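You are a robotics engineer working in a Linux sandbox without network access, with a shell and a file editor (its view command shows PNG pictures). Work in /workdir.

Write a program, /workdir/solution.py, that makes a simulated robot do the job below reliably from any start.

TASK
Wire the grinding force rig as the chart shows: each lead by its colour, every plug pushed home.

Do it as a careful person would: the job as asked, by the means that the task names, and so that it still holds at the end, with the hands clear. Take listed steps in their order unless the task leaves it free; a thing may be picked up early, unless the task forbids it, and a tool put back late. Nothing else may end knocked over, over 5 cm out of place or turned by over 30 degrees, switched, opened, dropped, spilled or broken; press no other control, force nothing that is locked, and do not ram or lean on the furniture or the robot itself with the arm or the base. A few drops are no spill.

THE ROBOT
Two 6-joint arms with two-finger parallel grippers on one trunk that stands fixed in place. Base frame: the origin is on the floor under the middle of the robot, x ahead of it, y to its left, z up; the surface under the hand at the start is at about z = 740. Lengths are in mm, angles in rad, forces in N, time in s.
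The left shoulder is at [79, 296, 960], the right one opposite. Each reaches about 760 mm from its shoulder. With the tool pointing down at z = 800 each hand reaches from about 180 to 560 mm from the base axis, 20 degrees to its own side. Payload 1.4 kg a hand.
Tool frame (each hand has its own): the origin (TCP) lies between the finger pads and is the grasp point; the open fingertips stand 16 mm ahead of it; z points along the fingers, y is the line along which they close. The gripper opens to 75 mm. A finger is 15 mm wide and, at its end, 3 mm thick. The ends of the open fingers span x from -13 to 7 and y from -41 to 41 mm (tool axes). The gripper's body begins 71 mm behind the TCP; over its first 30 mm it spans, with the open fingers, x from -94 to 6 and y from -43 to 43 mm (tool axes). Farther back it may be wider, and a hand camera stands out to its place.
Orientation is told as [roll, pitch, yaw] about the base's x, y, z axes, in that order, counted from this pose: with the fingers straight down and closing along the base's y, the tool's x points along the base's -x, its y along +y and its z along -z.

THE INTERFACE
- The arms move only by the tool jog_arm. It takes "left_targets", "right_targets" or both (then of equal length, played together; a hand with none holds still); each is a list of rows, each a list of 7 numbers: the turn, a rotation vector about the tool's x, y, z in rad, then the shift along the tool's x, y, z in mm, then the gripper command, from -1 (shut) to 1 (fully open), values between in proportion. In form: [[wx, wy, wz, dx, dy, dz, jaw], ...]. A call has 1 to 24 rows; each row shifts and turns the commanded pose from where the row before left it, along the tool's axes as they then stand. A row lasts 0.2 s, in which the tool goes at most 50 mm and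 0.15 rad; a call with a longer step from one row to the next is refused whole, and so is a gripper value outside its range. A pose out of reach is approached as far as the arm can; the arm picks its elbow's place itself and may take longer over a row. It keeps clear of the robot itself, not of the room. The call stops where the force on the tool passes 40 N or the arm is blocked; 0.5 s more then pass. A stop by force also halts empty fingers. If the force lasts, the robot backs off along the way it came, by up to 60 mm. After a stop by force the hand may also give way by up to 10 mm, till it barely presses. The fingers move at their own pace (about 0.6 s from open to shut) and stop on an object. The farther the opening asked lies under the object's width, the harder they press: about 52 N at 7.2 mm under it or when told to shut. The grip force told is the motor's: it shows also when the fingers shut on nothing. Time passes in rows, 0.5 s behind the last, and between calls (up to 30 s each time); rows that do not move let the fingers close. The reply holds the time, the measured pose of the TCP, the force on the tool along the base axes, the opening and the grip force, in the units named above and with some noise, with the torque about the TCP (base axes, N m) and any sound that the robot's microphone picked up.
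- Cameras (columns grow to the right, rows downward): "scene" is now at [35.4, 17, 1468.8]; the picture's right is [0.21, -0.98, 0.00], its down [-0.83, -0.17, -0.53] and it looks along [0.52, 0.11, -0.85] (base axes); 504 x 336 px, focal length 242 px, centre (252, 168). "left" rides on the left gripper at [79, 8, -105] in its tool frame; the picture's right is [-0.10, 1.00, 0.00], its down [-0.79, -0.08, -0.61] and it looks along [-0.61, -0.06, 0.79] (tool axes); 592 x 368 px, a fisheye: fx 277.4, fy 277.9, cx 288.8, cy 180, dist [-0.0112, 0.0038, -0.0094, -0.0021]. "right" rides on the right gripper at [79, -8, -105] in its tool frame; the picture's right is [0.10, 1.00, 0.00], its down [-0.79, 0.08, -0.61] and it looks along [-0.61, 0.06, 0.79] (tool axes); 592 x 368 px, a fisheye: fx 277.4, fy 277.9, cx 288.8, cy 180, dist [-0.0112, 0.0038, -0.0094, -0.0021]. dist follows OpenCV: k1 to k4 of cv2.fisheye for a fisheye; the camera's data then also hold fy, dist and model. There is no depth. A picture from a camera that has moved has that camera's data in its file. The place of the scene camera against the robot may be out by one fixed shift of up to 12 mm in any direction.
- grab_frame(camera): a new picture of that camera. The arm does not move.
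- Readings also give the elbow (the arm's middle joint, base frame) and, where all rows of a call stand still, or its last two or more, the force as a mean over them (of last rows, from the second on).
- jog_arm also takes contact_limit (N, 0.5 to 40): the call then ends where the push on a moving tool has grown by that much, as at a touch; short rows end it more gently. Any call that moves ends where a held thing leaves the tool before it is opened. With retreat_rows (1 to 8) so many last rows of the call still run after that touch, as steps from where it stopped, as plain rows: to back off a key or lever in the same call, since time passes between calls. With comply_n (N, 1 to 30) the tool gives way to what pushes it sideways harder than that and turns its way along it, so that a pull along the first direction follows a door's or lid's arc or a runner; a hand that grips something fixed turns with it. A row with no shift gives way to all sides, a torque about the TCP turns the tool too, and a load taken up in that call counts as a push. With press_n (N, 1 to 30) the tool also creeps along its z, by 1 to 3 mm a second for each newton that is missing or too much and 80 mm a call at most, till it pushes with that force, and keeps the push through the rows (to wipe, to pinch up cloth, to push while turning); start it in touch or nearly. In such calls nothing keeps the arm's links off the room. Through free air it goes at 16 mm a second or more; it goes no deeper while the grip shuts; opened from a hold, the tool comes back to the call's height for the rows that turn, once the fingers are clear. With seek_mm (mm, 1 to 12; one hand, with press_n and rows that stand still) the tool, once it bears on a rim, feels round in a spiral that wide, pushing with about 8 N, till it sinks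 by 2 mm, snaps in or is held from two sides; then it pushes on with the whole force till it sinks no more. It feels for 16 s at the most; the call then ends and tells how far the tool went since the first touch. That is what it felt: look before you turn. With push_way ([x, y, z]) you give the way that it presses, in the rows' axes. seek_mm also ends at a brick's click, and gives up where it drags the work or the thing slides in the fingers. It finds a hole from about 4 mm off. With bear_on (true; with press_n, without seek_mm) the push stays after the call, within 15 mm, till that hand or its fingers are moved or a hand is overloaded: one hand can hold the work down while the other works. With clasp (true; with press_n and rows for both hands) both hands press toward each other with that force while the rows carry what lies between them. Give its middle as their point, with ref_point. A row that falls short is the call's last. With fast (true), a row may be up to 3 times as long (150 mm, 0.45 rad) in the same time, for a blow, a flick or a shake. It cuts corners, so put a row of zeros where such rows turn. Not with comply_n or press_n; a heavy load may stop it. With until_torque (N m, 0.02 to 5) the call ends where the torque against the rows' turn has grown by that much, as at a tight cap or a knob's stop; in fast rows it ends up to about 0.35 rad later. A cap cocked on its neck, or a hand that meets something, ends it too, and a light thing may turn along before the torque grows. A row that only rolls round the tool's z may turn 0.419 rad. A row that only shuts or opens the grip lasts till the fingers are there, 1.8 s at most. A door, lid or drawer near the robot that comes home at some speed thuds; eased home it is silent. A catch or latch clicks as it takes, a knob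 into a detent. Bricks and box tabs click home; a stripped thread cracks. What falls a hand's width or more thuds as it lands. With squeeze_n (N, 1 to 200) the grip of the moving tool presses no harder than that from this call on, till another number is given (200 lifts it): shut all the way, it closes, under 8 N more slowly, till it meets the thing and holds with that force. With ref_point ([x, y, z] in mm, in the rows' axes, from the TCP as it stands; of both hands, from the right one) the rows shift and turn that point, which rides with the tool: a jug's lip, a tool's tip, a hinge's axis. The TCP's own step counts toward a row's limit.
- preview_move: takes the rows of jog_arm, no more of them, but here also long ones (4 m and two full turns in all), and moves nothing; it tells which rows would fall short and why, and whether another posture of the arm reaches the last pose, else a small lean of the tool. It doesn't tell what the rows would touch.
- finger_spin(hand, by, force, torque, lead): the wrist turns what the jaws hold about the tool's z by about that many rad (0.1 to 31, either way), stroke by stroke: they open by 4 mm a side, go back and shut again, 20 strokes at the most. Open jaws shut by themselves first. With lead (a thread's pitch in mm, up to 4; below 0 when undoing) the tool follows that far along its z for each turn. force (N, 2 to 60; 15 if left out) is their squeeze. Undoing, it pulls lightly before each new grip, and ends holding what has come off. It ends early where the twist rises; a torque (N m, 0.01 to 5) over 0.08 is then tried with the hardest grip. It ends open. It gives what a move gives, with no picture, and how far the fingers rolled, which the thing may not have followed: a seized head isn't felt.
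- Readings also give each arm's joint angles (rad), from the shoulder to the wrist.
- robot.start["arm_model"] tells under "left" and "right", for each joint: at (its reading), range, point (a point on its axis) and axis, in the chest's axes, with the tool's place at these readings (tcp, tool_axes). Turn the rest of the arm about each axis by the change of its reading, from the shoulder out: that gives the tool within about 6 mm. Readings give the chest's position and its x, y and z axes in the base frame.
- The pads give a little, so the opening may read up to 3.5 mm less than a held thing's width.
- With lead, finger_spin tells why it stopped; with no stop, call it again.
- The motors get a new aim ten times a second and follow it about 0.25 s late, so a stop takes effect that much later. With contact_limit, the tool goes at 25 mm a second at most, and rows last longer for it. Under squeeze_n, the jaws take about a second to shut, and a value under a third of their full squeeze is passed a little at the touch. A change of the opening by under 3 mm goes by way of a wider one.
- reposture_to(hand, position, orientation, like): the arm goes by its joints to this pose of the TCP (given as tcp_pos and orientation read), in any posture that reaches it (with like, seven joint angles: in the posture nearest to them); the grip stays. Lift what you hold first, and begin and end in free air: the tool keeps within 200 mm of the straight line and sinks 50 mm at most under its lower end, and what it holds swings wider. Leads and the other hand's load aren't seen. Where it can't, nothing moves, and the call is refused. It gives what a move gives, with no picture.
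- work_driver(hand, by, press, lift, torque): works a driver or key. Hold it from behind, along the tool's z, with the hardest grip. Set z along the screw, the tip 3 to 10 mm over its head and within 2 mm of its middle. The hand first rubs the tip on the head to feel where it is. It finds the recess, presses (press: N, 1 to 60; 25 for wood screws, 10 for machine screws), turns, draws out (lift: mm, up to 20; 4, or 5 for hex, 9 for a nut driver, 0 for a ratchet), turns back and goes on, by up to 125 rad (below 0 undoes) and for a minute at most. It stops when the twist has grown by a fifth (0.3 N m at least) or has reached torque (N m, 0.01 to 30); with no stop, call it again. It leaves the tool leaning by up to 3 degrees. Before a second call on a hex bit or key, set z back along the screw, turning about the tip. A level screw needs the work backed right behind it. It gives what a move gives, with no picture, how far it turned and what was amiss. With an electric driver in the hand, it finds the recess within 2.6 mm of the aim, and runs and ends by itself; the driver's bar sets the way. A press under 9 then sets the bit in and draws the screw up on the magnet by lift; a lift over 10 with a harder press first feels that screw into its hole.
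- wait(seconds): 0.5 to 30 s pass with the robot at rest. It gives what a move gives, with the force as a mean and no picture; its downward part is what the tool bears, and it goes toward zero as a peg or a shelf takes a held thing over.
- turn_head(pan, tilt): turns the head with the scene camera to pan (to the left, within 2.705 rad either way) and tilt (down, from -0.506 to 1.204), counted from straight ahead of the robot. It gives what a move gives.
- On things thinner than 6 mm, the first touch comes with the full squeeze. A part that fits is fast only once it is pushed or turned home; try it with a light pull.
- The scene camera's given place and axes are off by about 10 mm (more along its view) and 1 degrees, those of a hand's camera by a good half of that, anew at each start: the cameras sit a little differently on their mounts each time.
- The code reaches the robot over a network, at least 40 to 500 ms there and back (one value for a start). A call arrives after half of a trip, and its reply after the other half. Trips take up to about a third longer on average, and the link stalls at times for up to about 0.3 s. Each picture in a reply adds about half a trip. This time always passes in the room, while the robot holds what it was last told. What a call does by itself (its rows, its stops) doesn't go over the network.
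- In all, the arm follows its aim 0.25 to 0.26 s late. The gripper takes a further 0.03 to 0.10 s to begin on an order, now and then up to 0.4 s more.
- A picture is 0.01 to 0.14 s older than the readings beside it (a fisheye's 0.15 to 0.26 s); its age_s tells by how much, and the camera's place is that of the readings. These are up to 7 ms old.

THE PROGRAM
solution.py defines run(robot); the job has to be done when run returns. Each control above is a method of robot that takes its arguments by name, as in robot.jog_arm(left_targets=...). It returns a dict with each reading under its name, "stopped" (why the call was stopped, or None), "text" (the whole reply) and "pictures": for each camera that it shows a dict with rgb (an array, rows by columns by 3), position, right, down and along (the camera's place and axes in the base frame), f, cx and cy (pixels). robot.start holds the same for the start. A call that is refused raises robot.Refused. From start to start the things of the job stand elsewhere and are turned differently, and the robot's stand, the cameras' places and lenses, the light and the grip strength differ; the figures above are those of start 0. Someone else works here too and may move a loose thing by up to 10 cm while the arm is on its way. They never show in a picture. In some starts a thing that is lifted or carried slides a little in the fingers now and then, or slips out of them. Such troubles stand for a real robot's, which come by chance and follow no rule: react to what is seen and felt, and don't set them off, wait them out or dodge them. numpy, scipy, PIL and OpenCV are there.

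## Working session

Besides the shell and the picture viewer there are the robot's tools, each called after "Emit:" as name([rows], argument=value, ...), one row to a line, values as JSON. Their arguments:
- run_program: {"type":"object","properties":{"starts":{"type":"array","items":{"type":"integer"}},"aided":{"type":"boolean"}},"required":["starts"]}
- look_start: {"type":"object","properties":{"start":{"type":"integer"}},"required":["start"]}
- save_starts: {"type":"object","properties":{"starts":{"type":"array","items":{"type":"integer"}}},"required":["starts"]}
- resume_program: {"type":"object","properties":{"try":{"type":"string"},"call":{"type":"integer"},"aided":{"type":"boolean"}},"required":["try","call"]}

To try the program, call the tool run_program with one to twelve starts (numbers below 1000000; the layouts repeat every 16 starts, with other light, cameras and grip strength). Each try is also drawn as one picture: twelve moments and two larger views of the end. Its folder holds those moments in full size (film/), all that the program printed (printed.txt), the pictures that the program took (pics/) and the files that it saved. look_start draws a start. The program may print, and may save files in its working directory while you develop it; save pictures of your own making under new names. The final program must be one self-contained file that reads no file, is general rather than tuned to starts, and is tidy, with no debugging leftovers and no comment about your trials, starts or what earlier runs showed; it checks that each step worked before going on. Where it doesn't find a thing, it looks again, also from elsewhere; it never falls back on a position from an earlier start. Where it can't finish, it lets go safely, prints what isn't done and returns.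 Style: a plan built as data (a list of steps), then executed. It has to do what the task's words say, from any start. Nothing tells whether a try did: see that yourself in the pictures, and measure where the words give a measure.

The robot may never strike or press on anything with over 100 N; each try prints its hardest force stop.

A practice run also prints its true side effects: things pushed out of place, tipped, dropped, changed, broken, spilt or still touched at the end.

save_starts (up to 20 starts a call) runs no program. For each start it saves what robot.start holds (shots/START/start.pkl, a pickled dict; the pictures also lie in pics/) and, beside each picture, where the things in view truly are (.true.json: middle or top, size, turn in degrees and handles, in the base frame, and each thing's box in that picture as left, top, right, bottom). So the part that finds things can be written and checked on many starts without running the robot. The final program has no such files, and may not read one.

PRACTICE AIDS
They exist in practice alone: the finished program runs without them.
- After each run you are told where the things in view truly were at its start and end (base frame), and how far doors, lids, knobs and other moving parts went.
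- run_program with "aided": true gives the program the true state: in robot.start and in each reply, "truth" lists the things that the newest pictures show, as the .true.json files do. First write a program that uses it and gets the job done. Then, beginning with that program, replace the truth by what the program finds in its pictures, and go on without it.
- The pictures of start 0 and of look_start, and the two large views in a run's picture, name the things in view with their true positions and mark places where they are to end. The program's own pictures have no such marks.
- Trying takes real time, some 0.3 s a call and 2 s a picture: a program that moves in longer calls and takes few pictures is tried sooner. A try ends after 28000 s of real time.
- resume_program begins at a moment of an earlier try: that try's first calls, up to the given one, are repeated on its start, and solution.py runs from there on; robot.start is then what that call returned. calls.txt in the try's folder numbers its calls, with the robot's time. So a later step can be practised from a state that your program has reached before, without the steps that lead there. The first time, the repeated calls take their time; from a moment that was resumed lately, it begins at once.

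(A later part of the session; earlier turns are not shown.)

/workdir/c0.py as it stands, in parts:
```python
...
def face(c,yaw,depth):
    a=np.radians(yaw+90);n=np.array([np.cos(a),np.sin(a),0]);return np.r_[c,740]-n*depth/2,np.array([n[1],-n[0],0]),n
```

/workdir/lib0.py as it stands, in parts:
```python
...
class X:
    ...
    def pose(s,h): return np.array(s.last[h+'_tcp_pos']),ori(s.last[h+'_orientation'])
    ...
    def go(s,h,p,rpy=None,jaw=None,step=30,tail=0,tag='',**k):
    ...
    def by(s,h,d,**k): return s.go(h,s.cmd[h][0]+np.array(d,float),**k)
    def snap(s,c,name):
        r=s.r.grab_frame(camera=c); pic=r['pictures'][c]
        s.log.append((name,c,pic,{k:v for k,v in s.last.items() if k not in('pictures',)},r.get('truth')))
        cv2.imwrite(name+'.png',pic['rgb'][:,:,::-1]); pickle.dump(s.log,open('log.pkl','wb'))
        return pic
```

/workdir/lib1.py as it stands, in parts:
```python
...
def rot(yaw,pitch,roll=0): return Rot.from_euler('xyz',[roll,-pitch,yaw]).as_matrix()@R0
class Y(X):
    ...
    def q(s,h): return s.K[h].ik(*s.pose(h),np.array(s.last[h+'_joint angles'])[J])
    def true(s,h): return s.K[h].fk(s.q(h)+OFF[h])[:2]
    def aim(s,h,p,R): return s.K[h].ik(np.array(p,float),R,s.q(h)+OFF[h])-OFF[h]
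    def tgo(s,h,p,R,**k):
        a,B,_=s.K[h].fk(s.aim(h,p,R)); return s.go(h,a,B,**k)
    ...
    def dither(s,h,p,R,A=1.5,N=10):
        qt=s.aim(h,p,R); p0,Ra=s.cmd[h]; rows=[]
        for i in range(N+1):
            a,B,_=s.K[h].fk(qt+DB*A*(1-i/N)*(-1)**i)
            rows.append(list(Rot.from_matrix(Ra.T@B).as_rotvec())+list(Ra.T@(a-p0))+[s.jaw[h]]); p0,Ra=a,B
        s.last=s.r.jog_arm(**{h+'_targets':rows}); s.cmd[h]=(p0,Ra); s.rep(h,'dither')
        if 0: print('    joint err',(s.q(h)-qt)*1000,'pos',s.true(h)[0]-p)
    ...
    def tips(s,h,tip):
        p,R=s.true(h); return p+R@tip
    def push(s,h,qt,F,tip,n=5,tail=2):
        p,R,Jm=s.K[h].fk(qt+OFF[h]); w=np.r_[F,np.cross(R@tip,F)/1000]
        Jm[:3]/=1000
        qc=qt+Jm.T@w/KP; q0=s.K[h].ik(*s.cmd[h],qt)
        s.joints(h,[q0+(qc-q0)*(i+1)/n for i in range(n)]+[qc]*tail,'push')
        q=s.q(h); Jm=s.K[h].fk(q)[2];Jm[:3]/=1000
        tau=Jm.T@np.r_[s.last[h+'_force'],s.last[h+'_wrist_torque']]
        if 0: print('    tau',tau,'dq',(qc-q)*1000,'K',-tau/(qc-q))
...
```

```bash
cd /workdir; cat > e.py <<'EOF'
def run(robot):
    x=Y(robot,pickle.load(open('/workdir/shots/0/start.pkl','rb')));h='left';x.jaw[h]=-1;x.quiet=True
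    P=0.65;corner=np.array([5.5,0,16])
    o,u,n=face([593,143],-86,180);S=o+u*(10+1.6)+[0,0,33.4-2]
    R=rot(np.radians(4),P);tip=corner+R.T@(n*35.7+[0,0,7])
    def tr(tag):
        d=x.tips(h,tip)-S
        print('  >>',tag,np.array([d@n,d@u,d[2]]),x.last[h+'_force'],[(t['centre'],t['yaw'],t['tilt']) for t in x.last.get('truth',[]) if t['name']=='amplifier' or t['name']=='green plug' and t['centre'][1]<300])
    def both(nm):
        x.snap('right',nm+'r');x.snap(h,nm+'l');tr(nm)
    x.tgo(h,S-n*4-R@tip,R)
    x.dither(h,S-n*4-R@tip,R);both('a')
    qt=x.aim(h,S+n*5-R@tip,R)
    x.push(h,qt,n*0,tip,3,1);both('b')
    qt=x.aim(h,S+n*10-R@tip,R)
    for F in(1,3,5,7,9):
        x.push(h,qt,n*F,tip,2,1);both(f'c{F}')
    x.push(h,qt,n*0,tip,4,1);both('d')
    for F in(1.5,3):
        x.push(h,qt,-n*F,tip,4,1);both(f'e{F}')
    x.push(h,qt,n*0,tip,4,1);tr('')
    x.by(h,[0,0,0],jaw=-0.35,tail=2);both('f')
    x.by(h,[-25,0,40],tail=2);both('g')
EOF
cat lib0.py k0.py <(tail -n +2 c0.py) lib1.py e.py > solution.py
```

```text
(no output)
```

Emit:
resume_program(try="011_start0", call=18, aided=true)

```text
start 0: the program ran to its end; ended at 50 s after 38 calls; force stops 0; side effects: none; picture: runs/012_start0/film.png
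truly, at the start (base frame, mm): red lead middle [459.0, 341.0, 742.0]; red plug middle [459.0, 546.0, 746.0], turned 0.0 degrees; red plug middle [459.0, 136.0, 746.0], turned 0.0 degrees; green lead middle [328.0, 187.0, 742.0]; green plug middle [307.0, 390.0, 746.0], turned 4.0 degrees; green plug middle [345.0, -16.0, 746.0], turned 6.0 degrees; blue lead middle [339.0, 290.0, 744.0]; blue plug middle [382.0, 482.0, 746.0], turned 0.0 degrees; blue plug middle [305.0, 99.0, 746.0], turned 6.0 degrees; white lead middle [439.0, -79.0, 750.0]; white plug middle [423.0, 65.0, 746.0], turned 6.0 degrees; white plug middle [454.0, -223.0, 747.0], turned 5.0 degrees; yellow lead middle [452.0, -172.0, 742.0]; yellow plug middle [447.0, -27.0, 746.0], turned 2.0 degrees; yellow plug middle [458.0, -317.0, 746.0], turned 2.0 degrees; amplifier middle [593.0, 143.0, 782.0], turned -86.0 degrees
truly, at the end (base frame, mm): red lead middle [459.0, 341.0, 742.0]; red plug middle [459.0, 546.0, 746.0], turned 0.0 degrees; red plug middle [458.0, 136.0, 746.0], turned -1.0 degrees; green lead middle [331.0, 205.0, 743.0]; green plug middle [308.0, 391.0, 746.0], turned 8.0 degrees; green plug middle [446.0, 129.0, 757.0], turned 125.0 degrees; blue lead middle [336.0, 290.0, 744.0]; blue plug middle [303.0, 99.0, 746.0], turned 9.0 degrees; white lead middle [439.0, -79.0, 750.0]; white plug middle [423.0, 65.0, 746.0], turned 6.0 degrees; white plug middle [454.0, -223.0, 747.0], turned 5.0 degrees; yellow lead middle [452.0, -172.0, 742.0]; yellow plug middle [447.0, -27.0, 746.0], turned 2.0 degrees; yellow plug middle [458.0, -317.0, 746.0], turned 2.0 degrees; logger middle [558.0, -77.0, 782.0], turned -84.0 degrees; amplifier middle [593.0, 143.0, 782.0], turned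 -86.0 degrees
  >> a [-4.42 -0.93 -1.89] [0.0, 0.4, -0.2] [([474.0, 126.0, 779.0], 94.0, 90), ([593.0, 143.0, 782.0], -86.0, 0)]
  >> b [ 1.42 -0.09  0.49] [-1.9, 0.8, -0.4] [([480.0, 125.0, 782.0], 94.0, 90), ([593.0, 143.0, 782.0], -86.0, 0)]
  >> c1 [ 3.39 -1.11 -0.83] [-4.0, 0.4, 0.7] [([481.0, 126.0, 780.0], 90.0, 89), ([593.0, 143.0, 782.0], -86.0, 0)]
      ['left hand out of reach, approached as far as the arm can: row 1 (row 1: the arm would meet the other arm; short by 5.0 mm and 0.017 rad)']
  >> c3 [ 3.65 -1.05 -0.87] [-5.4, 1.0, 1.4] [([481.0, 126.0, 781.0], 90.0, 89), ([593.0, 143.0, 782.0], -86.0, 0)]
      ['left hand out of reach, approached as far as the arm can: row 1 (row 1: the arm would meet the other arm; short by 7.0 mm and 0.035 rad)']
  >> c5 [ 3.76 -1.14 -0.77] [-5.2, 0.7, 1.5] [([481.0, 126.0, 781.0], 90.0, 89), ([593.0, 143.0, 782.0], -86.0, 0)]
      ['left hand out of reach, approached as far as the arm can: row 1 (row 1: the arm would meet the other arm; short by 8.0 mm and 0.035 rad)']
  >> c7 [ 3.76 -1.14 -0.77] [-4.9, 0.8, 1.9] [([482.0, 126.0, 781.0], 90.0, 89), ([593.0, 143.0, 782.0], -86.0, 0)]
      ['left hand out of reach, approached as far as the arm can: row 1 (row 1: the arm would meet the other arm; short by 8.0 mm and 0.035 rad)']
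  >> c9 [ 3.76 -1.14 -0.77] [-4.2, 0.8, 1.9] [([482.0, 126.0, 781.0], 90.0, 89), ([593.0, 143.0, 782.0], -86.0, 0)]
  >> d [-1.79  2.82 -2.62] [1.6, 0.6, 4.4] [([480.0, 126.0, 781.0], 88.0, 88), ([593.0, 143.0, 782.0], -86.0, 0)]
  >> e1.5 [-33.12  -6.45 -23.62] [0.7, -0.2, 2.9] [([448.0, 133.0, 761.0], 69.0, 82), ([593.0, 143.0, 782.0], -86.0, 0)]
  >> e3 [-34.61  -6.11 -23.86] [1.8, -0.6, 3.8] [([447.0, 133.0, 761.0], 68.0, 82)]
  >>  [-33.    -7.06 -23.18] [0.3, -0.4, 2.2] [([447.0, 132.0, 761.0], 69.0, 82)]
  >> f [-37.76  -8.58 -26.88] [-0.1, 0.4, 0.8] [([446.0, 130.0, 757.0], 125.0, 102)]
  >> g [-58.69  -9.84   7.82] [1.7, -0.7, 0.2] [([446.0, 129.0, 757.0], 125.0, 101)]
```

```bash
cd /workdir; sed -i "s/^    x.tgo(h,S-n\*4-R@tip,R)$/    x.by('right',[0,-110,0],tail=1)\n    x.tgo(h,S-n*4-R@tip,R)/; s/x.dither(h,S-n\*4-R@tip,R);both('a')/x.dither(h,S-n*4-R@tip,R);tr('a')/" e.py; cat lib0.py k0.py <(tail -n +2 c0.py) lib1.py e.py > solution.py
```

```text
(no output)
```

Emit:
resume_program(try="011_start0", call=18, aided=true)

```text
start 0: the program ran to its end; ended at 53 s after 37 calls; force stops 0; side effects: none; picture: runs/013_start0/film.png
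truly, at the start (base frame, mm): red lead middle [459.0, 341.0, 742.0]; red plug middle [459.0, 546.0, 746.0], turned 0.0 degrees; red plug middle [459.0, 136.0, 746.0], turned 0.0 degrees; green lead middle [328.0, 187.0, 742.0]; green plug middle [307.0, 390.0, 746.0], turned 4.0 degrees; green plug middle [345.0, -16.0, 746.0], turned 6.0 degrees; blue lead middle [339.0, 290.0, 744.0]; blue plug middle [382.0, 482.0, 746.0], turned 0.0 degrees; blue plug middle [305.0, 99.0, 746.0], turned 6.0 degrees; white lead middle [439.0, -79.0, 750.0]; white plug middle [423.0, 65.0, 746.0], turned 6.0 degrees; white plug middle [454.0, -223.0, 747.0], turned 5.0 degrees; yellow lead middle [452.0, -172.0, 742.0]; yellow plug middle [447.0, -27.0, 746.0], turned 2.0 degrees; yellow plug middle [458.0, -317.0, 746.0], turned 2.0 degrees; amplifier middle [593.0, 143.0, 782.0], turned -86.0 degrees
truly, at the end (base frame, mm): red lead middle [459.0, 341.0, 742.0]; red plug middle [459.0, 136.0, 746.0], turned 0.0 degrees; green lead middle [350.0, 206.0, 751.0]; green plug middle [308.0, 391.0, 746.0], turned 8.0 degrees; green plug middle [484.0, 126.0, 780.0], turned 91.0 degrees; blue lead middle [337.0, 290.0, 744.0]; blue plug middle [304.0, 99.0, 746.0], turned 7.0 degrees; white lead middle [439.0, -79.0, 750.0]; white plug middle [423.0, 65.0, 746.0], turned 6.0 degrees; white plug middle [454.0, -223.0, 747.0], turned 5.0 degrees; yellow lead middle [452.0, -172.0, 742.0]; yellow plug middle [447.0, -27.0, 746.0], turned 2.0 degrees; yellow plug middle [458.0, -317.0, 746.0], turned 2.0 degrees; logger middle [558.0, -77.0, 782.0], turned -84.0 degrees; amplifier middle [593.0, 143.0, 782.0], turned -86.0 degrees; heat probe middle [554.0, -262.0, 803.0], turned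 -104.0 degrees
  >> a [-3.58  0.36 -0.92] [-0.4, 0.4, -0.6] [([475.0, 125.0, 780.0], 94.0, 90)]
  >> b [ 1.37 -0.67 -0.83] [-1.6, 1.0, 0.5] [([480.0, 125.0, 780.0], 92.0, 89)]
  >> c1 [ 3.88 -0.91 -0.4 ] [-4.2, 1.3, 1.3] [([482.0, 126.0, 780.0], 90.0, 89), ([593.0, 143.0, 782.0], -86.0, 0)]
  >> c3 [ 4.8  -1.07 -0.47] [-5.1, 0.8, 0.2] [([482.0, 126.0, 780.0], 90.0, 89), ([593.0, 143.0, 782.0], -86.0, 0)]
  >> c5 [ 5.85 -1.41 -0.08] [-6.1, -0.2, -0.8] [([483.0, 126.0, 780.0], 90.0, 89), ([593.0, 143.0, 782.0], -86.0, 0)]
  >> c7 [ 6.79 -1.37  0.17] [-7.1, 0.0, -0.8] [([483.0, 126.0, 780.0], 90.0, 89), ([593.0, 143.0, 782.0], -86.0, 0)]
  >> c9 [ 8.47 -1.82  0.48] [-9.9, -0.3, 0.7] [([484.0, 126.0, 780.0], 91.0, 89), ([593.0, 143.0, 782.0], -86.0, 0)]
  >> d [ 5.66 -0.71 -1.14] [-2.0, -0.3, 2.5] [([484.0, 126.0, 780.0], 91.0, 89), ([593.0, 143.0, 782.0], -86.0, 0)]
  >> e1.5 [ 4.86  0.28 -1.07] [-0.8, 0.3, -0.1] [([484.0, 126.0, 780.0], 90.0, 89), ([593.0, 143.0, 782.0], -86.0, 0)]
  >> e3 [ 4.39  0.85 -1.43] [2.7, -0.9, 0.8] [([484.0, 126.0, 780.0], 90.0, 89), ([593.0, 143.0, 782.0], -86.0, 0)]
  >>  [ 5.72 -0.34 -1.15] [-3.4, 0.2, 2.6] [([484.0, 126.0, 780.0], 91.0, 89), ([593.0, 143.0, 782.0], -86.0, 0)]
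  >> f [7.66 0.72 0.11] [-2.4, 0.9, 0.1] [([484.0, 126.0, 780.0], 91.0, 89), ([593.0, 143.0, 782.0], -86.0, 0)]
  >> g [-9.27  0.62 38.35] [1.4, -0.5, -0.9] [([484.0, 126.0, 780.0], 91.0, 89), ([593.0, 143.0, 782.0], -86.0, 0)]
```

```bash
cd /workdir; python3 -c "
import cv2,numpy as np
def f(n,b,s):
    im=cv2.imread(f'runs/013_start0/{n}.png')[::-1,::-1][b[1]:b[3],b[0]:b[2]]
    im=(255*(im/255.)**0.7).astype(np.uint8)
    return cv2.resize(im,None,fx=s,fy=s,interpolation=cv2.INTER_CUBIC)
a=np.hstack([f(n,(250,110,370,190),4) for n in['br','c9r','fr','gr']])
b=np.hstack([f(n,(220,150,380,290),3) for n in['bl','c9l','fl','gl']])
cv2.imwrite('v/a.png',np.vstack([a,b]))"
```

```text
(no output)
```

View /workdir/v/a.png

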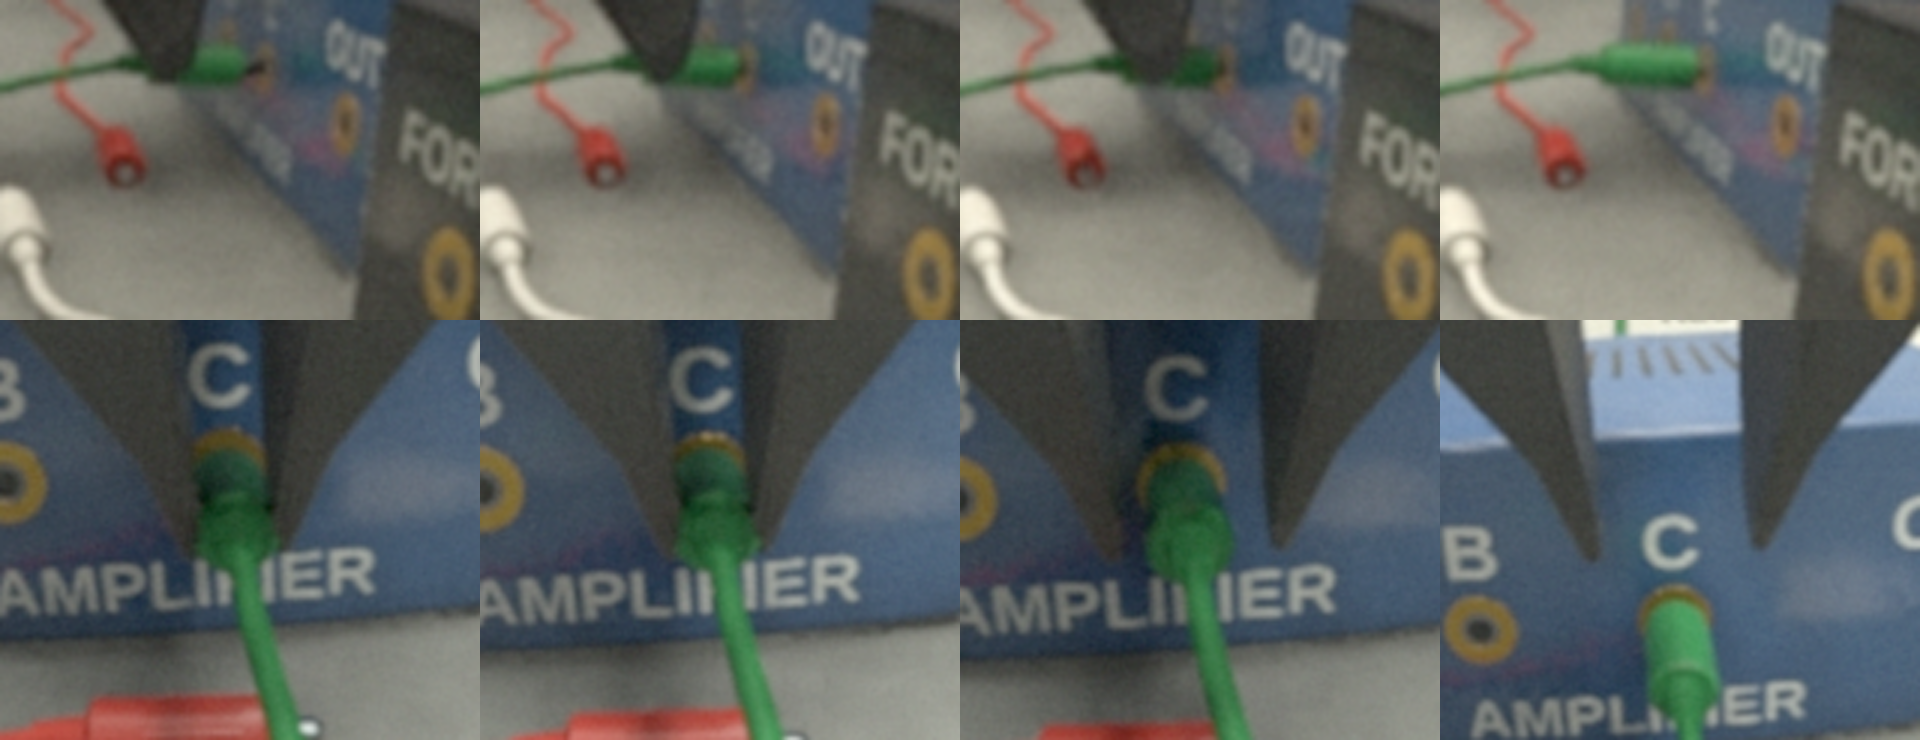

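```bash
cd /workdir; python3 - <<'EOF'
s=open('e.py').read()
a=s.index("    for F in(1,3,5,7,9)")
s=s[:a].replace("both('b')","tr('b')")+"""    def st(F,yaw,pit,nm,tail=1):
        Rw=rot(np.radians(4+yaw),P+np.radians(pit))
        x.push(h,x.aim(h,S+n*10-Rw@tip,Rw),n*F,tip,2,tail);x.snap('right',nm);tr(f'{F} {yaw} {pit}')
        Rt=x.true(h)[1];print('       ',np.degrees(Rot.from_matrix(Rt@R.T).as_rotvec()),x.last['left_wrist_torque'])
    st(3,0,0,'a');st(6,0,0,'b');st(6,0,0,'c',15);st(6,4,0,'d');st(6,8,0,'e');st(6,12,0,'f');st(6,4,0,'g');st(6,4,4,'h');st(6,4,-4,'i');st(9,6,0,'j');st(9,6,0,'k',15);st(11,6,0,'l',5)
    x.push(h,qt,n*0,tip,4,1);tr('')
    x.by(h,[0,0,0],jaw=-0.35,tail=2)
    x.by(h,[-45,40,60],tail=2);x.by('right',[20,130,0],tail=1);both('z')
"""
open('e.py','w').write(s)
EOF
cat lib0.py k0.py <(tail -n +2 c0.py) lib1.py e.py > solution.py
```

```text
(no output)
```

Emit:
resume_program(try="011_start0", call=18, aided=true)

```text
start 0: the program ran to its end; ended at 64 s after 34 calls; force stops 0; side effects: fr logger is still touched; picture: runs/014_start0/film.png
truly, at the start (base frame, mm): red lead middle [459.0, 341.0, 742.0]; red plug middle [459.0, 546.0, 746.0], turned 0.0 degrees; red plug middle [459.0, 136.0, 746.0], turned 0.0 degrees; green lead middle [328.0, 187.0, 742.0]; green plug middle [307.0, 390.0, 746.0], turned 4.0 degrees; green plug middle [345.0, -16.0, 746.0], turned 6.0 degrees; blue lead middle [339.0, 290.0, 744.0]; blue plug middle [382.0, 482.0, 746.0], turned 0.0 degrees; blue plug middle [305.0, 99.0, 746.0], turned 6.0 degrees; white lead middle [439.0, -79.0, 750.0]; white plug middle [423.0, 65.0, 746.0], turned 6.0 degrees; white plug middle [454.0, -223.0, 747.0], turned 5.0 degrees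; yellow lead middle [452.0, -172.0, 742.0]; yellow plug middle [447.0, -27.0, 746.0], turned 2.0 degrees; yellow plug middle [458.0, -317.0, 746.0], turned 2.0 degrees; amplifier middle [593.0, 143.0, 782.0], turned -86.0 degrees
truly, at the end (base frame, mm): red lead middle [459.0, 341.0, 742.0]; red plug middle [459.0, 546.0, 746.0], turned 0.0 degrees; red plug middle [459.0, 136.0, 746.0], turned 0.0 degrees; green lead middle [353.0, 206.0, 751.0]; green plug middle [308.0, 391.0, 746.0], turned 7.0 degrees; green plug middle [488.0, 126.0, 780.0], turned 91.0 degrees; blue lead middle [337.0, 290.0, 744.0]; blue plug middle [382.0, 482.0, 746.0], turned 0.0 degrees; blue plug middle [304.0, 99.0, 746.0], turned 7.0 degrees; white lead middle [439.0, -79.0, 750.0]; white plug middle [423.0, 65.0, 746.0], turned 6.0 degrees; white plug middle [454.0, -223.0, 747.0], turned 5.0 degrees; yellow lead middle [452.0, -172.0, 742.0]; yellow plug middle [447.0, -27.0, 746.0], turned 2.0 degrees; logger middle [558.0, -75.0, 782.0], turned -87.0 degrees; amplifier middle [593.0, 143.0, 782.0], turned -86.0 degrees
  >> a [-3.46  0.29 -0.54] [-1.4, 1.2, -0.1] [([476.0, 125.0, 781.0], 95.0, 90)]
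  >> b [ 1.29 -0.74 -0.8 ] [-1.6, 1.0, 0.1] [([480.0, 125.0, 780.0], 92.0, 89)]
  >> 3 0 0 [ 5.16 -1.16 -0.37] [-6.4, 0.4, 1.2] [([482.0, 126.0, 780.0], 91.0, 89)]
        [0.27 0.59 0.06] [-0.01, 0.01, 0.0]
  >> 6 0 0 [ 6.11 -1.61  0.1 ] [-7.9, 0.6, -1.6] [([483.0, 126.0, 780.0], 91.0, 89), ([593.0, 143.0, 782.0], -86.0, 0)]
        [0.32 0.59 0.21] [0.02, 0.15, 0.01]
  >> 6 0 0 [ 6.31 -1.56  0.1 ] [-7.4, 0.1, 0.0] [([483.0, 126.0, 780.0], 91.0, 89), ([593.0, 143.0, 782.0], -86.0, 0)]
        [0.27 0.59 0.17] [0.03, 0.14, 0.04]
  >> 6 4 0 [ 7.15 -1.44  0.12] [-9.1, 1.9, 0.3] [([484.0, 124.0, 780.0], 94.0, 89), ([593.0, 143.0, 782.0], -86.0, 0)]
        [-0.16  0.45  3.49] [-0.02, 0.06, 0.01]
  >> 6 8 0 [ 7.08 -1.78  0.17] [-7.2, 0.8, -1.2] [([484.0, 123.0, 780.0], 98.0, 89), ([593.0, 143.0, 782.0], -86.0, 0)]
        [-0.13  0.56  7.41] [-0.05, 0.16, -0.03]
  >> 6 12 0 [ 7.18 -1.87 -0.08] [-9.1, 2.7, 1.5] [([485.0, 121.0, 780.0], 102.0, 89), ([593.0, 143.0, 782.0], -86.0, 0)]
        [ 0.09  0.63 11.53] [-0.06, -0.01, -0.02]
  >> 6 4 0 [ 7.92 -1.72 -0.07] [-6.9, -2.0, 2.4] [([484.0, 124.0, 780.0], 94.0, 89), ([593.0, 143.0, 782.0], -86.0, 0)]
        [1.2  0.74 4.15] [0.06, 0.0, 0.02]
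  >> 6 4 4 [ 7.72 -1.71  0.31] [-7.4, -1.2, 3.1] [([485.0, 124.0, 779.0], 104.0, 93), ([593.0, 143.0, 782.0], -86.0, 0)]
        [ 1.13 -3.11  4.39] [0.0, 0.02, 0.01]
  >> 6 4 -4 [ 8.3  -1.83 -0.39] [-7.2, 0.3, -2.5] [([485.0, 124.0, 782.0], 86.0, 86), ([593.0, 143.0, 782.0], -86.0, 0)]
        [-0.13  3.8   3.89] [0.0, 0.1, -0.01]
      ['heard: snap']
  >> 9 6 0 [11.57 -2.2   0.77] [-7.1, -0.8, 0.1] [([488.0, 124.0, 780.0], 97.0, 89), ([593.0, 143.0, 782.0], -86.0, 0)]
        [0.45 0.14 5.89] [0.01, 0.18, -0.02]
  >> 9 6 0 [11.67 -2.2   0.67] [-6.2, -0.9, -0.1] [([488.0, 124.0, 780.0], 97.0, 89), ([593.0, 143.0, 782.0], -86.0, 0)]
        [0.4  0.13 5.91] [0.03, 0.18, -0.03]
  >> 11 6 0 [12.72 -2.38  0.96] [-9.1, -0.8, -0.4] [([488.0, 124.0, 780.0], 98.0, 89), ([593.0, 143.0, 782.0], -86.0, 0)]
        [ 0.33 -0.15  6.13] [0.0, 0.26, -0.02]
  >>  [10.   -0.48 -0.76] [0.5, -0.6, 0.2] [([488.0, 126.0, 780.0], 93.0, 90), ([593.0, 143.0, 782.0], -86.0, 0)]
  >> z [-26.97 -39.83  62.14] [1.6, -1.5, -0.6] [([488.0, 126.0, 780.0], 91.0, 89), ([593.0, 143.0, 782.0], -86.0, 0)]
```

```bash
cd /workdir; cat > e.py <<'EOF'
def run(robot):
    x=Y(robot);x.quiet=True
    P=0.65;tip=np.array([-5,0,16.])
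    x.go('left',[300,400,1000],[0,0,0],jaw=-0.7)
    for h,c,yaw,dep,uu in(('right',[554,-262],-104,90,0),('right',[558,-77],-84,120,35),('left',[609,384],-95,110,45)):
        o,u,n=face(c,yaw,dep);S=o+u*uu+[0,0,33.4];R=rot(np.radians(yaw+90),P)
        x.tgo(h,S-n*60-R@tip+[0,0,40],R,jaw=-0.9);x.tgo(h,S-n*30-R@tip,R)
        x.tgo(h,S+n*25-R@tip,R,contact_limit=2.5,step=4);qt=x.q(h);p0=x.tips(h,tip);print(c,'touch',(p0-S)@n)
        for F in(2,4,6,7.5,9,10.5,12):
            x.push(h,qt,n*F,tip,2,1);d=(x.tips(h,tip)-p0)@n;print(F,round(d,1),x.last[h+'_force'],x.last['stopped'])
            if d>14 or x.last['stopped']:break
        if x.last['stopped']:x.cmd[h]=x.pose(h)
        x.push(h,qt,n*0,tip,4,0);x.tgo(h,S-n*80-R@tip+[0,0,60],R);x.snap(h,'a')
EOF
cat lib0.py k0.py <(tail -n +2 c0.py) lib1.py e.py > solution.py
```

```text
(no output)
```

Emit:
run_program(starts=[0])

```text
start 0: the program ran to its end; ended at 52 s after 40 calls; force stops 0; side effects: none; picture: runs/015_start0/film.png
truly, at the start (base frame, mm): red lead middle [459.0, 341.0, 742.0]; red plug middle [459.0, 546.0, 746.0], turned 0.0 degrees; red plug middle [459.0, 136.0, 746.0], turned 0.0 degrees; green lead middle [328.0, 187.0, 742.0]; green plug middle [307.0, 390.0, 746.0], turned 4.0 degrees; green plug middle [345.0, -16.0, 746.0], turned 6.0 degrees; blue lead middle [339.0, 290.0, 744.0]; blue plug middle [382.0, 482.0, 746.0], turned 0.0 degrees; blue plug middle [305.0, 99.0, 746.0], turned 6.0 degrees; white lead middle [439.0, -79.0, 750.0]; white plug middle [423.0, 65.0, 746.0], turned 6.0 degrees; white plug middle [454.0, -223.0, 747.0], turned 5.0 degrees; yellow lead middle [452.0, -172.0, 742.0]; yellow plug middle [447.0, -27.0, 746.0],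 turned 2.0 degrees; yellow plug middle [458.0, -317.0, 746.0], turned 2.0 degrees; amplifier middle [593.0, 143.0, 782.0], turned -86.0 degrees
truly, at the end (base frame, mm): red lead middle [459.0, 341.0, 742.0]; red plug middle [459.0, 546.0, 746.0], turned 0.0 degrees; red plug middle [459.0, 136.0, 746.0], turned 0.0 degrees; green lead middle [328.0, 187.0, 742.0]; green plug middle [307.0, 390.0, 746.0], turned 4.0 degrees; green plug middle [345.0, -16.0, 746.0], turned 6.0 degrees; blue lead middle [339.0, 290.0, 744.0]; blue plug middle [382.0, 482.0, 746.0], turned 0.0 degrees; blue plug middle [305.0, 99.0, 746.0], turned 6.0 degrees; white lead middle [439.0, -79.0, 750.0]; white plug middle [423.0, 65.0, 746.0], turned 6.0 degrees; white plug middle [454.0, -223.0, 747.0], turned 5.0 degrees; yellow lead middle [452.0, -172.0, 742.0]; yellow plug middle [447.0, -27.0, 746.0], turned 2.0 degrees; yellow plug middle [458.0, -317.0, 746.0], turned 2.0 degrees; force plate middle [609.0, 384.0, 789.0], turned -95.0 degrees
[554, -262] touch -8.308717960051565
2 1.6 [0.7, 1.4, 0.3] None
4 2.0 [-5.8, 1.3, -0.3] None
6 2.5 [-4.0, 1.6, 0.1] None
7.5 3.0 [-5.6, 1.5, -0.2] None
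9 3.3 [-7.7, 2.1, -0.1] None
10.5 3.7 [-8.5, 2.2, -0.2] None
12 4.1 [-10.2, 2.4, -0.6] None
[558, -77] touch -3.017454339878398
2 1.0 [-4.1, -0.9, 2.4] None
4 1.5 [-5.2, -1.7, 1.0] None
6 2.1 [-6.8, -1.3, 2.5] None
7.5 2.5 [-9.5, -1.1, 0.4] None
9 3.5 [-8.5, -1.5, 0.6] None
10.5 3.9 [-10.1, -0.7, -0.8] None
12 8.2 [-10.2, -1.2, -0.2] None
[609, 384] touch -3.032084302878571
2 0.8 [-3.9, 0.0, 0.1] None
4 1.5 [-3.9, 0.5, 0.2] None
6 2.0 [-6.1, 1.2, 0.2] None
7.5 2.4 [-6.1, 1.1, 0.3] None
9 2.8 [-7.3, 1.0, 0.2] None
10.5 3.0 [-10.6, 1.2, 1.1] None
12 3.5 [-11.3, 1.6, 0.7] None
```

```bash
cd /workdir; cat > e.py <<'EOF'
def run(robot):
    x=Y(robot);x.quiet=True
    x.go('left',[190,550,1000],[0,0,0.9]);x.go('right',[190,-550,1000],[0,0,-0.9])
    robot.turn_head(pan=0.0,tilt=1.0)
    x.snap('scene','s0')
    x.go('left',[380,300,920],[0,-0.65,0],tail=1);x.snap('left','l0')
    x.go('right',[380,-250,920],[0,-0.65,0],tail=1);x.snap('right','r0')
EOF
cat lib0.py k0.py <(tail -n +2 c0.py) lib1.py e.py > solution.py
```

```text
(no output)
```

Emit:
run_program(starts=[1,2,3,4,5,6,7,8], aided=true)

```text
start 1: the program ran to its end; ended at 13 s after 8 calls; force stops 0; side effects: none; picture: runs/016_start1/film.png
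truly, at the start (base frame, mm): red lead middle [427.0, 315.0, 742.0]; red plug middle [432.0, 519.0, 746.0], turned -1.0 degrees; red plug middle [422.0, 110.0, 746.0], turned -1.0 degrees; green lead middle [379.0, 282.0, 742.0]; green plug middle [395.0, 486.0, 746.0], turned -4.0 degrees; green plug middle [364.0, 77.0, 746.0], turned -4.0 degrees; blue lead middle [292.0, 309.0, 742.0]; blue plug middle [285.0, 514.0, 746.0], turned 2.0 degrees; blue plug middle [299.0, 104.0, 746.0], turned 2.0 degrees; white lead middle [438.0, -154.0, 742.0]; white plug middle [418.0, -11.0, 746.0], turned 8.0 degrees; white plug middle [459.0, -298.0, 746.0], turned 8.0 degrees; yellow lead middle [345.0, -163.0, 742.0]; yellow plug middle [335.0, -19.0, 746.0], turned 4.0 degrees; yellow plug middle [355.0, -307.0, 746.0], turned 4.0 degrees; force plate middle [579.0, 374.0, 789.0], turned -110.0 degrees
truly, at the end (base frame, mm): red lead middle [427.0, 315.0, 742.0]; red plug middle [432.0, 519.0, 746.0], turned -1.0 degrees; red plug middle [422.0, 110.0, 746.0], turned -1.0 degrees; green lead middle [379.0, 282.0, 742.0]; green plug middle [395.0, 486.0, 746.0], turned -4.0 degrees; green plug middle [364.0, 77.0, 746.0], turned -4.0 degrees; blue lead middle [292.0, 309.0, 742.0]; blue plug middle [285.0, 514.0, 746.0], turned 2.0 degrees; blue plug middle [299.0, 104.0, 746.0], turned 2.0 degrees; white lead middle [438.0, -154.0, 742.0]; white plug middle [418.0, -11.0, 746.0], turned 8.0 degrees; white plug middle [459.0, -298.0, 746.0], turned 8.0 degrees; yellow lead middle [345.0, -163.0, 742.0]; yellow plug middle [335.0, -19.0, 746.0], turned 4.0 degrees; yellow plug middle [355.0, -307.0, 746.0], turned 4.0 degrees; heat probe middle [565.0, -252.0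, 803.0], turned -101.0 degrees

start 2: the program ran to its end; ended at 16 s after 8 calls; force stops 0; side effects: none; picture: runs/016_start2/film.png
truly, at the start (base frame, mm): red lead middle [485.0, 125.0, 742.0]; red plug middle [510.0, 328.0, 746.0], turned -7.0 degrees; red plug middle [460.0, -78.0, 746.0], turned -7.0 degrees; green lead middle [432.0, 111.0, 742.0]; green plug middle [443.0, 316.0, 746.0], turned -3.0 degrees; green plug middle [421.0, -93.0, 746.0], turned -3.0 degrees; blue lead middle [348.0, 86.0, 742.0]; blue plug middle [326.0, 289.0, 746.0], turned 6.0 degrees; blue plug middle [369.0, -118.0, 746.0], turned 6.0 degrees; white lead middle [505.0, -380.0, 742.0]; white plug middle [537.0, -239.0, 746.0], turned -13.0 degrees; white plug middle [472.0, -521.0, 746.0], turned -13.0 degrees; yellow lead middle [399.0, -392.0, 742.0]; yellow plug middle [416.0, -248.0, 746.0], turned -7.0 degrees; yellow plug middle [381.0, -536.0, 746.0], turned -7.0 degrees; force plate middle [590.0, 169.0, 789.0], turned -80.0 degrees
truly, at the end (base frame, mm): red lead middle [485.0, 125.0, 742.0]; red plug middle [510.0, 328.0, 746.0], turned -7.0 degrees; red plug middle [460.0, -78.0, 746.0], turned -7.0 degrees; green lead middle [432.0, 111.0, 742.0]; green plug middle [443.0, 316.0, 746.0], turned -3.0 degrees; green plug middle [421.0, -93.0, 746.0], turned -3.0 degrees; blue lead middle [348.0, 86.0, 742.0]; blue plug middle [326.0, 289.0, 746.0], turned 6.0 degrees; blue plug middle [369.0, -118.0, 746.0], turned 6.0 degrees; white lead middle [505.0, -380.0, 742.0]; white plug middle [537.0, -239.0, 746.0], turned -13.0 degrees; white plug middle [472.0, -521.0, 746.0], turned -13.0 degrees; yellow lead middle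 [399.0, -392.0, 742.0]; yellow plug middle [416.0, -248.0, 746.0], turned -7.0 degrees; yellow plug middle [381.0, -536.0, 746.0], turned -7.0 degrees; force plate middle [590.0, 169.0, 789.0], turned -80.0 degrees

start 3: the program ran to its end; ended at 19 s after 8 calls; force stops 0; side effects: none; picture: runs/016_start3/film.png
truly, at the start (base frame, mm): red lead middle [442.0, 271.0, 742.0]; red plug middle [450.0, 476.0, 746.0], turned -2.0 degrees; red plug middle [434.0, 67.0, 746.0], turned -2.0 degrees; green lead middle [390.0, 301.0, 742.0]; green plug middle [404.0, 505.0, 746.0], turned -4.0 degrees; green plug middle [376.0, 97.0, 746.0], turned -4.0 degrees; blue lead middle [274.0, 222.0, 742.0]; blue plug middle [241.0, 424.0, 746.0], turned 9.0 degrees; blue plug middle [307.0, 20.0, 746.0], turned 9.0 degrees; white lead middle [339.0, -137.0, 746.0]; white plug middle [358.0, 6.0, 746.0], turned -8.0 degrees; white plug middle [319.0, -281.0, 746.0], turned -8.0 degrees; yellow lead middle [358.0, -255.0, 742.0]; yellow plug middle [356.0, -111.0, 746.0], turned 1.0 degrees; yellow plug middle [359.0, -400.0, 746.0], turned 1.0 degrees; force plate middle [559.0, 321.0, 789.0], turned -84.0 degrees
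truly, at the end (base frame, mm): red lead middle [442.0, 271.0, 742.0]; red plug middle [450.0, 476.0, 746.0], turned -2.0 degrees; red plug middle [434.0, 67.0, 746.0], turned -2.0 degrees; green lead middle [390.0, 301.0, 742.0]; green plug middle [404.0, 505.0, 746.0], turned -4.0 degrees; green plug middle [376.0, 97.0, 746.0], turned -4.0 degrees; blue lead middle [274.0, 222.0, 742.0]; blue plug middle [241.0, 424.0, 746.0], turned 9.0 degrees; blue plug middle [307.0, 20.0, 746.0], turned 9.0 degrees; white lead middle [339.0, -137.0, 746.0]; white plug middle [358.0, 6.0, 746.0], turned -8.0 degrees; white plug middle [319.0, -281.0, 746.0], turned -8.0 degrees; yellow lead middle [358.0, -255.0, 742.0]; yellow plug middle [356.0, -111.0, 746.0], turned 1.0 degrees; yellow plug middle [359.0, -400.0, 746.0], turned 1.0 degrees; heat probe middle [508.0, -289.0, 803.0], turned -106.0 degrees

start 4: the program ran to its end; ended at 15 s after 8 calls; force stops 0; side effects: none; picture: runs/016_start4/film.png
truly, at the start (base frame, mm): red lead middle [523.0, 335.0, 742.0]; red plug middle [565.0, 536.0, 746.0], turned -11.0 degrees; red plug middle [481.0, 135.0, 746.0], turned -12.0 degrees; green lead middle [419.0, 265.0, 742.0]; green plug middle [420.0, 469.0, 746.0], turned 0.0 degrees; green plug middle [418.0, 60.0, 746.0], turned 0.0 degrees; blue lead middle [354.0, 337.0, 742.0]; blue plug middle [392.0, 538.0, 746.0], turned -11.0 degrees; blue plug middle [315.0, 136.0, 746.0], turned -11.0 degrees; white lead middle [350.0, -122.0, 742.0]; white plug middle [343.0, 22.0, 746.0], turned 3.0 degrees; white plug middle [358.0, -267.0, 746.0], turned 3.0 degrees; yellow lead middle [385.0, -54.0, 742.0]; yellow plug middle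 [375.0, 90.0, 746.0], turned 4.0 degrees; yellow plug middle [394.0, -199.0, 746.0], turned 4.0 degrees; logger middle [576.0, -83.0, 782.0], turned -87.0 degrees
truly, at the end (base frame, mm): red lead middle [523.0, 335.0, 742.0]; red plug middle [565.0, 536.0, 746.0], turned -11.0 degrees; red plug middle [481.0, 135.0, 746.0], turned -12.0 degrees; green lead middle [419.0, 265.0, 742.0]; green plug middle [420.0, 469.0, 746.0], turned 0.0 degrees; green plug middle [418.0, 60.0, 746.0], turned 0.0 degrees; blue lead middle [354.0, 337.0, 742.0]; blue plug middle [392.0, 538.0, 746.0], turned -11.0 degrees; blue plug middle [315.0, 136.0, 746.0], turned -11.0 degrees; white lead middle [350.0, -122.0, 742.0]; white plug middle [343.0, 22.0, 746.0], turned 3.0 degrees; white plug middle [358.0, -267.0, 746.0], turned 3.0 degrees; yellow lead middle [385.0, -54.0, 742.0]; yellow plug middle [375.0, 90.0, 746.0], turned 4.0 degrees; yellow plug middle [394.0, -199.0, 746.0], turned 4.0 degrees; heat probe middle [606.0, -238.0, 803.0], turned -75.0 degrees

start 5: the program ran to its end; ended at 15 s after 8 calls; force stops 0; side effects: none; picture: runs/016_start5/film.png
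truly, at the start (base frame, mm): red lead middle [469.0, 192.0, 742.0]; red plug middle [469.0, 396.0, 746.0], turned 0.0 degrees; red plug middle [469.0, -13.0, 746.0], turned 0.0 degrees; green lead middle [339.0, 17.0, 744.0]; green plug middle [296.0, 213.0, 747.0], turned 19.0 degrees; green plug middle [366.0, -184.0, 746.0], turned 11.0 degrees; blue lead middle [366.0, 200.0, 742.0]; blue plug middle [407.0, 397.0, 746.0], turned -10.0 degrees; blue plug middle [296.0, 9.0, 746.0], turned -20.0 degrees; white lead middle [496.0, -350.0, 742.0]; white plug middle [485.0, -205.0, 746.0], turned 5.0 degrees; white plug middle [508.0, -494.0, 746.0], turned 5.0 degrees; yellow lead middle [355.0, -251.0, 742.0]; yellow plug middle [320.0, -110.0, 746.0], turned 14.0 degrees; yellow plug middle [389.0, -391.0, 746.0], turned 14.0 degrees; force plate middle [599.0, 230.0, 789.0], turned -82.0 degrees
truly, at the end (base frame, mm): red lead middle [469.0, 192.0, 742.0]; red plug middle [469.0, 396.0, 746.0], turned 0.0 degrees; red plug middle [469.0, -13.0, 746.0], turned 0.0 degrees; green lead middle [339.0, 17.0, 744.0]; green plug middle [296.0, 213.0, 747.0], turned 19.0 degrees; green plug middle [366.0, -184.0, 746.0], turned 11.0 degrees; blue lead middle [366.0, 200.0, 742.0]; blue plug middle [407.0, 397.0, 746.0], turned -10.0 degrees; blue plug middle [296.0, 9.0, 746.0], turned -20.0 degrees; white lead middle [496.0, -350.0, 742.0]; white plug middle [485.0, -205.0, 746.0], turned 5.0 degrees; white plug middle [508.0, -494.0, 746.0], turned 5.0 degrees; yellow lead middle [355.0, -251.0, 742.0]; yellow plug middle [320.0, -110.0, 746.0], turned 14.0 degrees; yellow plug middle [389.0, -391.0, 746.0], turned 14.0 degrees; logger middle [602.0,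 -251.0, 782.0], turned -85.0 degrees

start 6: the program ran to its end; ended at 16 s after 8 calls; force stops 0; side effects: none; picture: runs/016_start6/film.png
truly, at the start (base frame, mm): red lead middle [431.0, 126.0, 742.0]; red plug middle [437.0, 331.0, 746.0], turned -2.0 degrees; red plug middle [425.0, -78.0, 746.0], turned -2.0 degrees; green lead middle [302.0, 29.0, 743.0]; green plug middle [360.0, 222.0, 749.0], turned 18.0 degrees; green plug middle [244.0, -163.0, 746.0], turned -17.0 degrees; blue lead middle [340.0, 201.0, 743.0]; blue plug middle [382.0, 395.0, 746.0], turned -7.0 degrees; blue plug middle [345.0, 14.0, 747.0], turned 17.0 degrees; white lead middle [416.0, -351.0, 742.0]; white plug middle [418.0, -207.0, 746.0], turned 0.0 degrees; white plug middle [414.0, -496.0, 746.0], turned -1.0 degrees; yellow lead middle [419.0, -356.0, 744.0]; yellow plug middle [367.0, -220.0, 746.0], turned 16.0 degrees; yellow plug middle [477.0, -490.0, 746.0], turned 21.0 degrees; logger middle [505.0, -238.0, 782.0], turned -91.0 degrees
truly, at the end (base frame, mm): red lead middle [431.0, 126.0, 742.0]; red plug middle [437.0, 331.0, 746.0], turned -2.0 degrees; red plug middle [425.0, -78.0, 746.0], turned -2.0 degrees; green lead middle [302.0, 29.0, 743.0]; green plug middle [360.0, 222.0, 749.0], turned 18.0 degrees; green plug middle [244.0, -163.0, 746.0], turned -17.0 degrees; blue lead middle [340.0, 201.0, 743.0]; blue plug middle [382.0, 395.0, 746.0], turned -7.0 degrees; blue plug middle [345.0, 14.0, 747.0], turned 17.0 degrees; white lead middle [416.0, -351.0, 742.0]; white plug middle [418.0, -207.0, 746.0], turned 0.0 degrees; white plug middle [414.0, -496.0, 746.0], turned -1.0 degrees; yellow lead middle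 [419.0, -356.0, 744.0]; yellow plug middle [367.0, -220.0, 746.0], turned 16.0 degrees; yellow plug middle [477.0, -490.0, 746.0], turned 21.0 degrees; logger middle [505.0, -238.0, 782.0], turned -91.0 degrees

start 7: the program ran to its end; ended at 15 s after 8 calls; force stops 0; side effects: none; picture: runs/016_start7/film.png
truly, at the start (base frame, mm): red lead middle [463.0, 225.0, 742.0]; red plug middle [470.0, 430.0, 746.0], turned -2.0 degrees; red plug middle [455.0, 20.0, 746.0], turned -2.0 degrees; green lead middle [421.0, 200.0, 742.0]; green plug middle [421.0, 405.0, 746.0], turned 0.0 degrees; green plug middle [421.0, -5.0, 746.0], turned 0.0 degrees; blue lead middle [373.0, 102.0, 742.0]; blue plug middle [384.0, 306.0, 746.0], turned -3.0 degrees; blue plug middle [363.0, -103.0, 746.0], turned -3.0 degrees; white lead middle [485.0, -306.0, 742.0]; white plug middle [470.0, -162.0, 746.0], turned 6.0 degrees; white plug middle [500.0, -450.0, 746.0], turned 6.0 degrees; yellow lead middle [434.0, -244.0, 742.0]; yellow plug middle [424.0, -99.0, 746.0], turned 4.0 degrees; yellow plug middle [444.0, -388.0, 746.0], turned 4.0 degrees; logger middle [575.0, -179.0, 782.0], turned -91.0 degrees
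truly, at the end (base frame, mm): red lead middle [463.0, 225.0, 742.0]; red plug middle [470.0, 430.0, 746.0], turned -2.0 degrees; red plug middle [455.0, 20.0, 746.0], turned -2.0 degrees; green lead middle [421.0, 200.0, 742.0]; green plug middle [421.0, 405.0, 746.0], turned 0.0 degrees; green plug middle [421.0, -5.0, 746.0], turned 0.0 degrees; blue lead middle [373.0, 102.0, 742.0]; blue plug middle [384.0, 306.0, 746.0], turned -3.0 degrees; blue plug middle [363.0, -103.0, 746.0], turned -3.0 degrees; white lead middle [485.0, -306.0, 742.0]; white plug middle [470.0, -162.0, 746.0], turned 6.0 degrees; white plug middle [500.0, -450.0, 746.0], turned 6.0 degrees; yellow lead middle [434.0, -244.0, 742.0]; yellow plug middle [424.0, -99.0, 746.0], turned 4.0 degrees; yellow plug middle [444.0, -388.0, 746.0], turned 4.0 degrees; force plate middle [559.0, 257.0, 789.0], turned -86.0 degrees

start 8: the program ran to its end; ended at 17 s after 8 calls; force stops 0; side effects: none; picture: runs/016_start8/film.png
truly, at the start (base frame, mm): red lead middle [425.0, 214.0, 742.0]; red plug middle [432.0, 419.0, 746.0], turned -2.0 degrees; red plug middle [417.0, 10.0, 746.0], turned -2.0 degrees; green lead middle [389.0, 137.0, 742.0]; green plug middle [381.0, 341.0, 746.0], turned 2.0 degrees; green plug middle [397.0, -68.0, 746.0], turned 2.0 degrees; blue lead middle [310.0, 71.0, 742.0]; blue plug middle [308.0, 276.0, 746.0], turned 1.0 degrees; blue plug middle [312.0, -134.0, 746.0], turned 0.0 degrees; white lead middle [431.0, -297.0, 742.0]; white plug middle [425.0, -152.0, 746.0], turned 2.0 degrees; white plug middle [436.0, -442.0, 746.0], turned 2.0 degrees; yellow lead middle [339.0, -280.0, 742.0]; yellow plug middle [367.0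, -138.0, 746.0], turned -11.0 degrees; yellow plug middle [310.0, -422.0, 746.0], turned -11.0 degrees; logger middle [556.0, -230.0, 782.0], turned -87.0 degrees
truly, at the end (base frame, mm): red lead middle [425.0, 214.0, 742.0]; red plug middle [432.0, 419.0, 746.0], turned -2.0 degrees; red plug middle [417.0, 10.0, 746.0], turned -2.0 degrees; green lead middle [389.0, 137.0, 742.0]; green plug middle [381.0, 341.0, 746.0], turned 2.0 degrees; green plug middle [397.0, -68.0, 746.0], turned 2.0 degrees; blue lead middle [310.0, 71.0, 742.0]; blue plug middle [308.0, 276.0, 746.0], turned 1.0 degrees; blue plug middle [312.0, -134.0, 746.0], turned 0.0 degrees; white lead middle [431.0, -297.0, 742.0]; white plug middle [425.0, -152.0, 746.0], turned 2.0 degrees; white plug middle [436.0, -442.0, 746.0], turned 2.0 degrees; yellow lead middle [339.0, -280.0, 742.0]; yellow plug middle [367.0, -138.0, 746.0], turned -11.0 degrees; yellow plug middle [310.0, -422.0, 746.0], turned -11.0 degrees; force plate middle [518.0, 253.0, 789.0], turned -78.0 degrees
```

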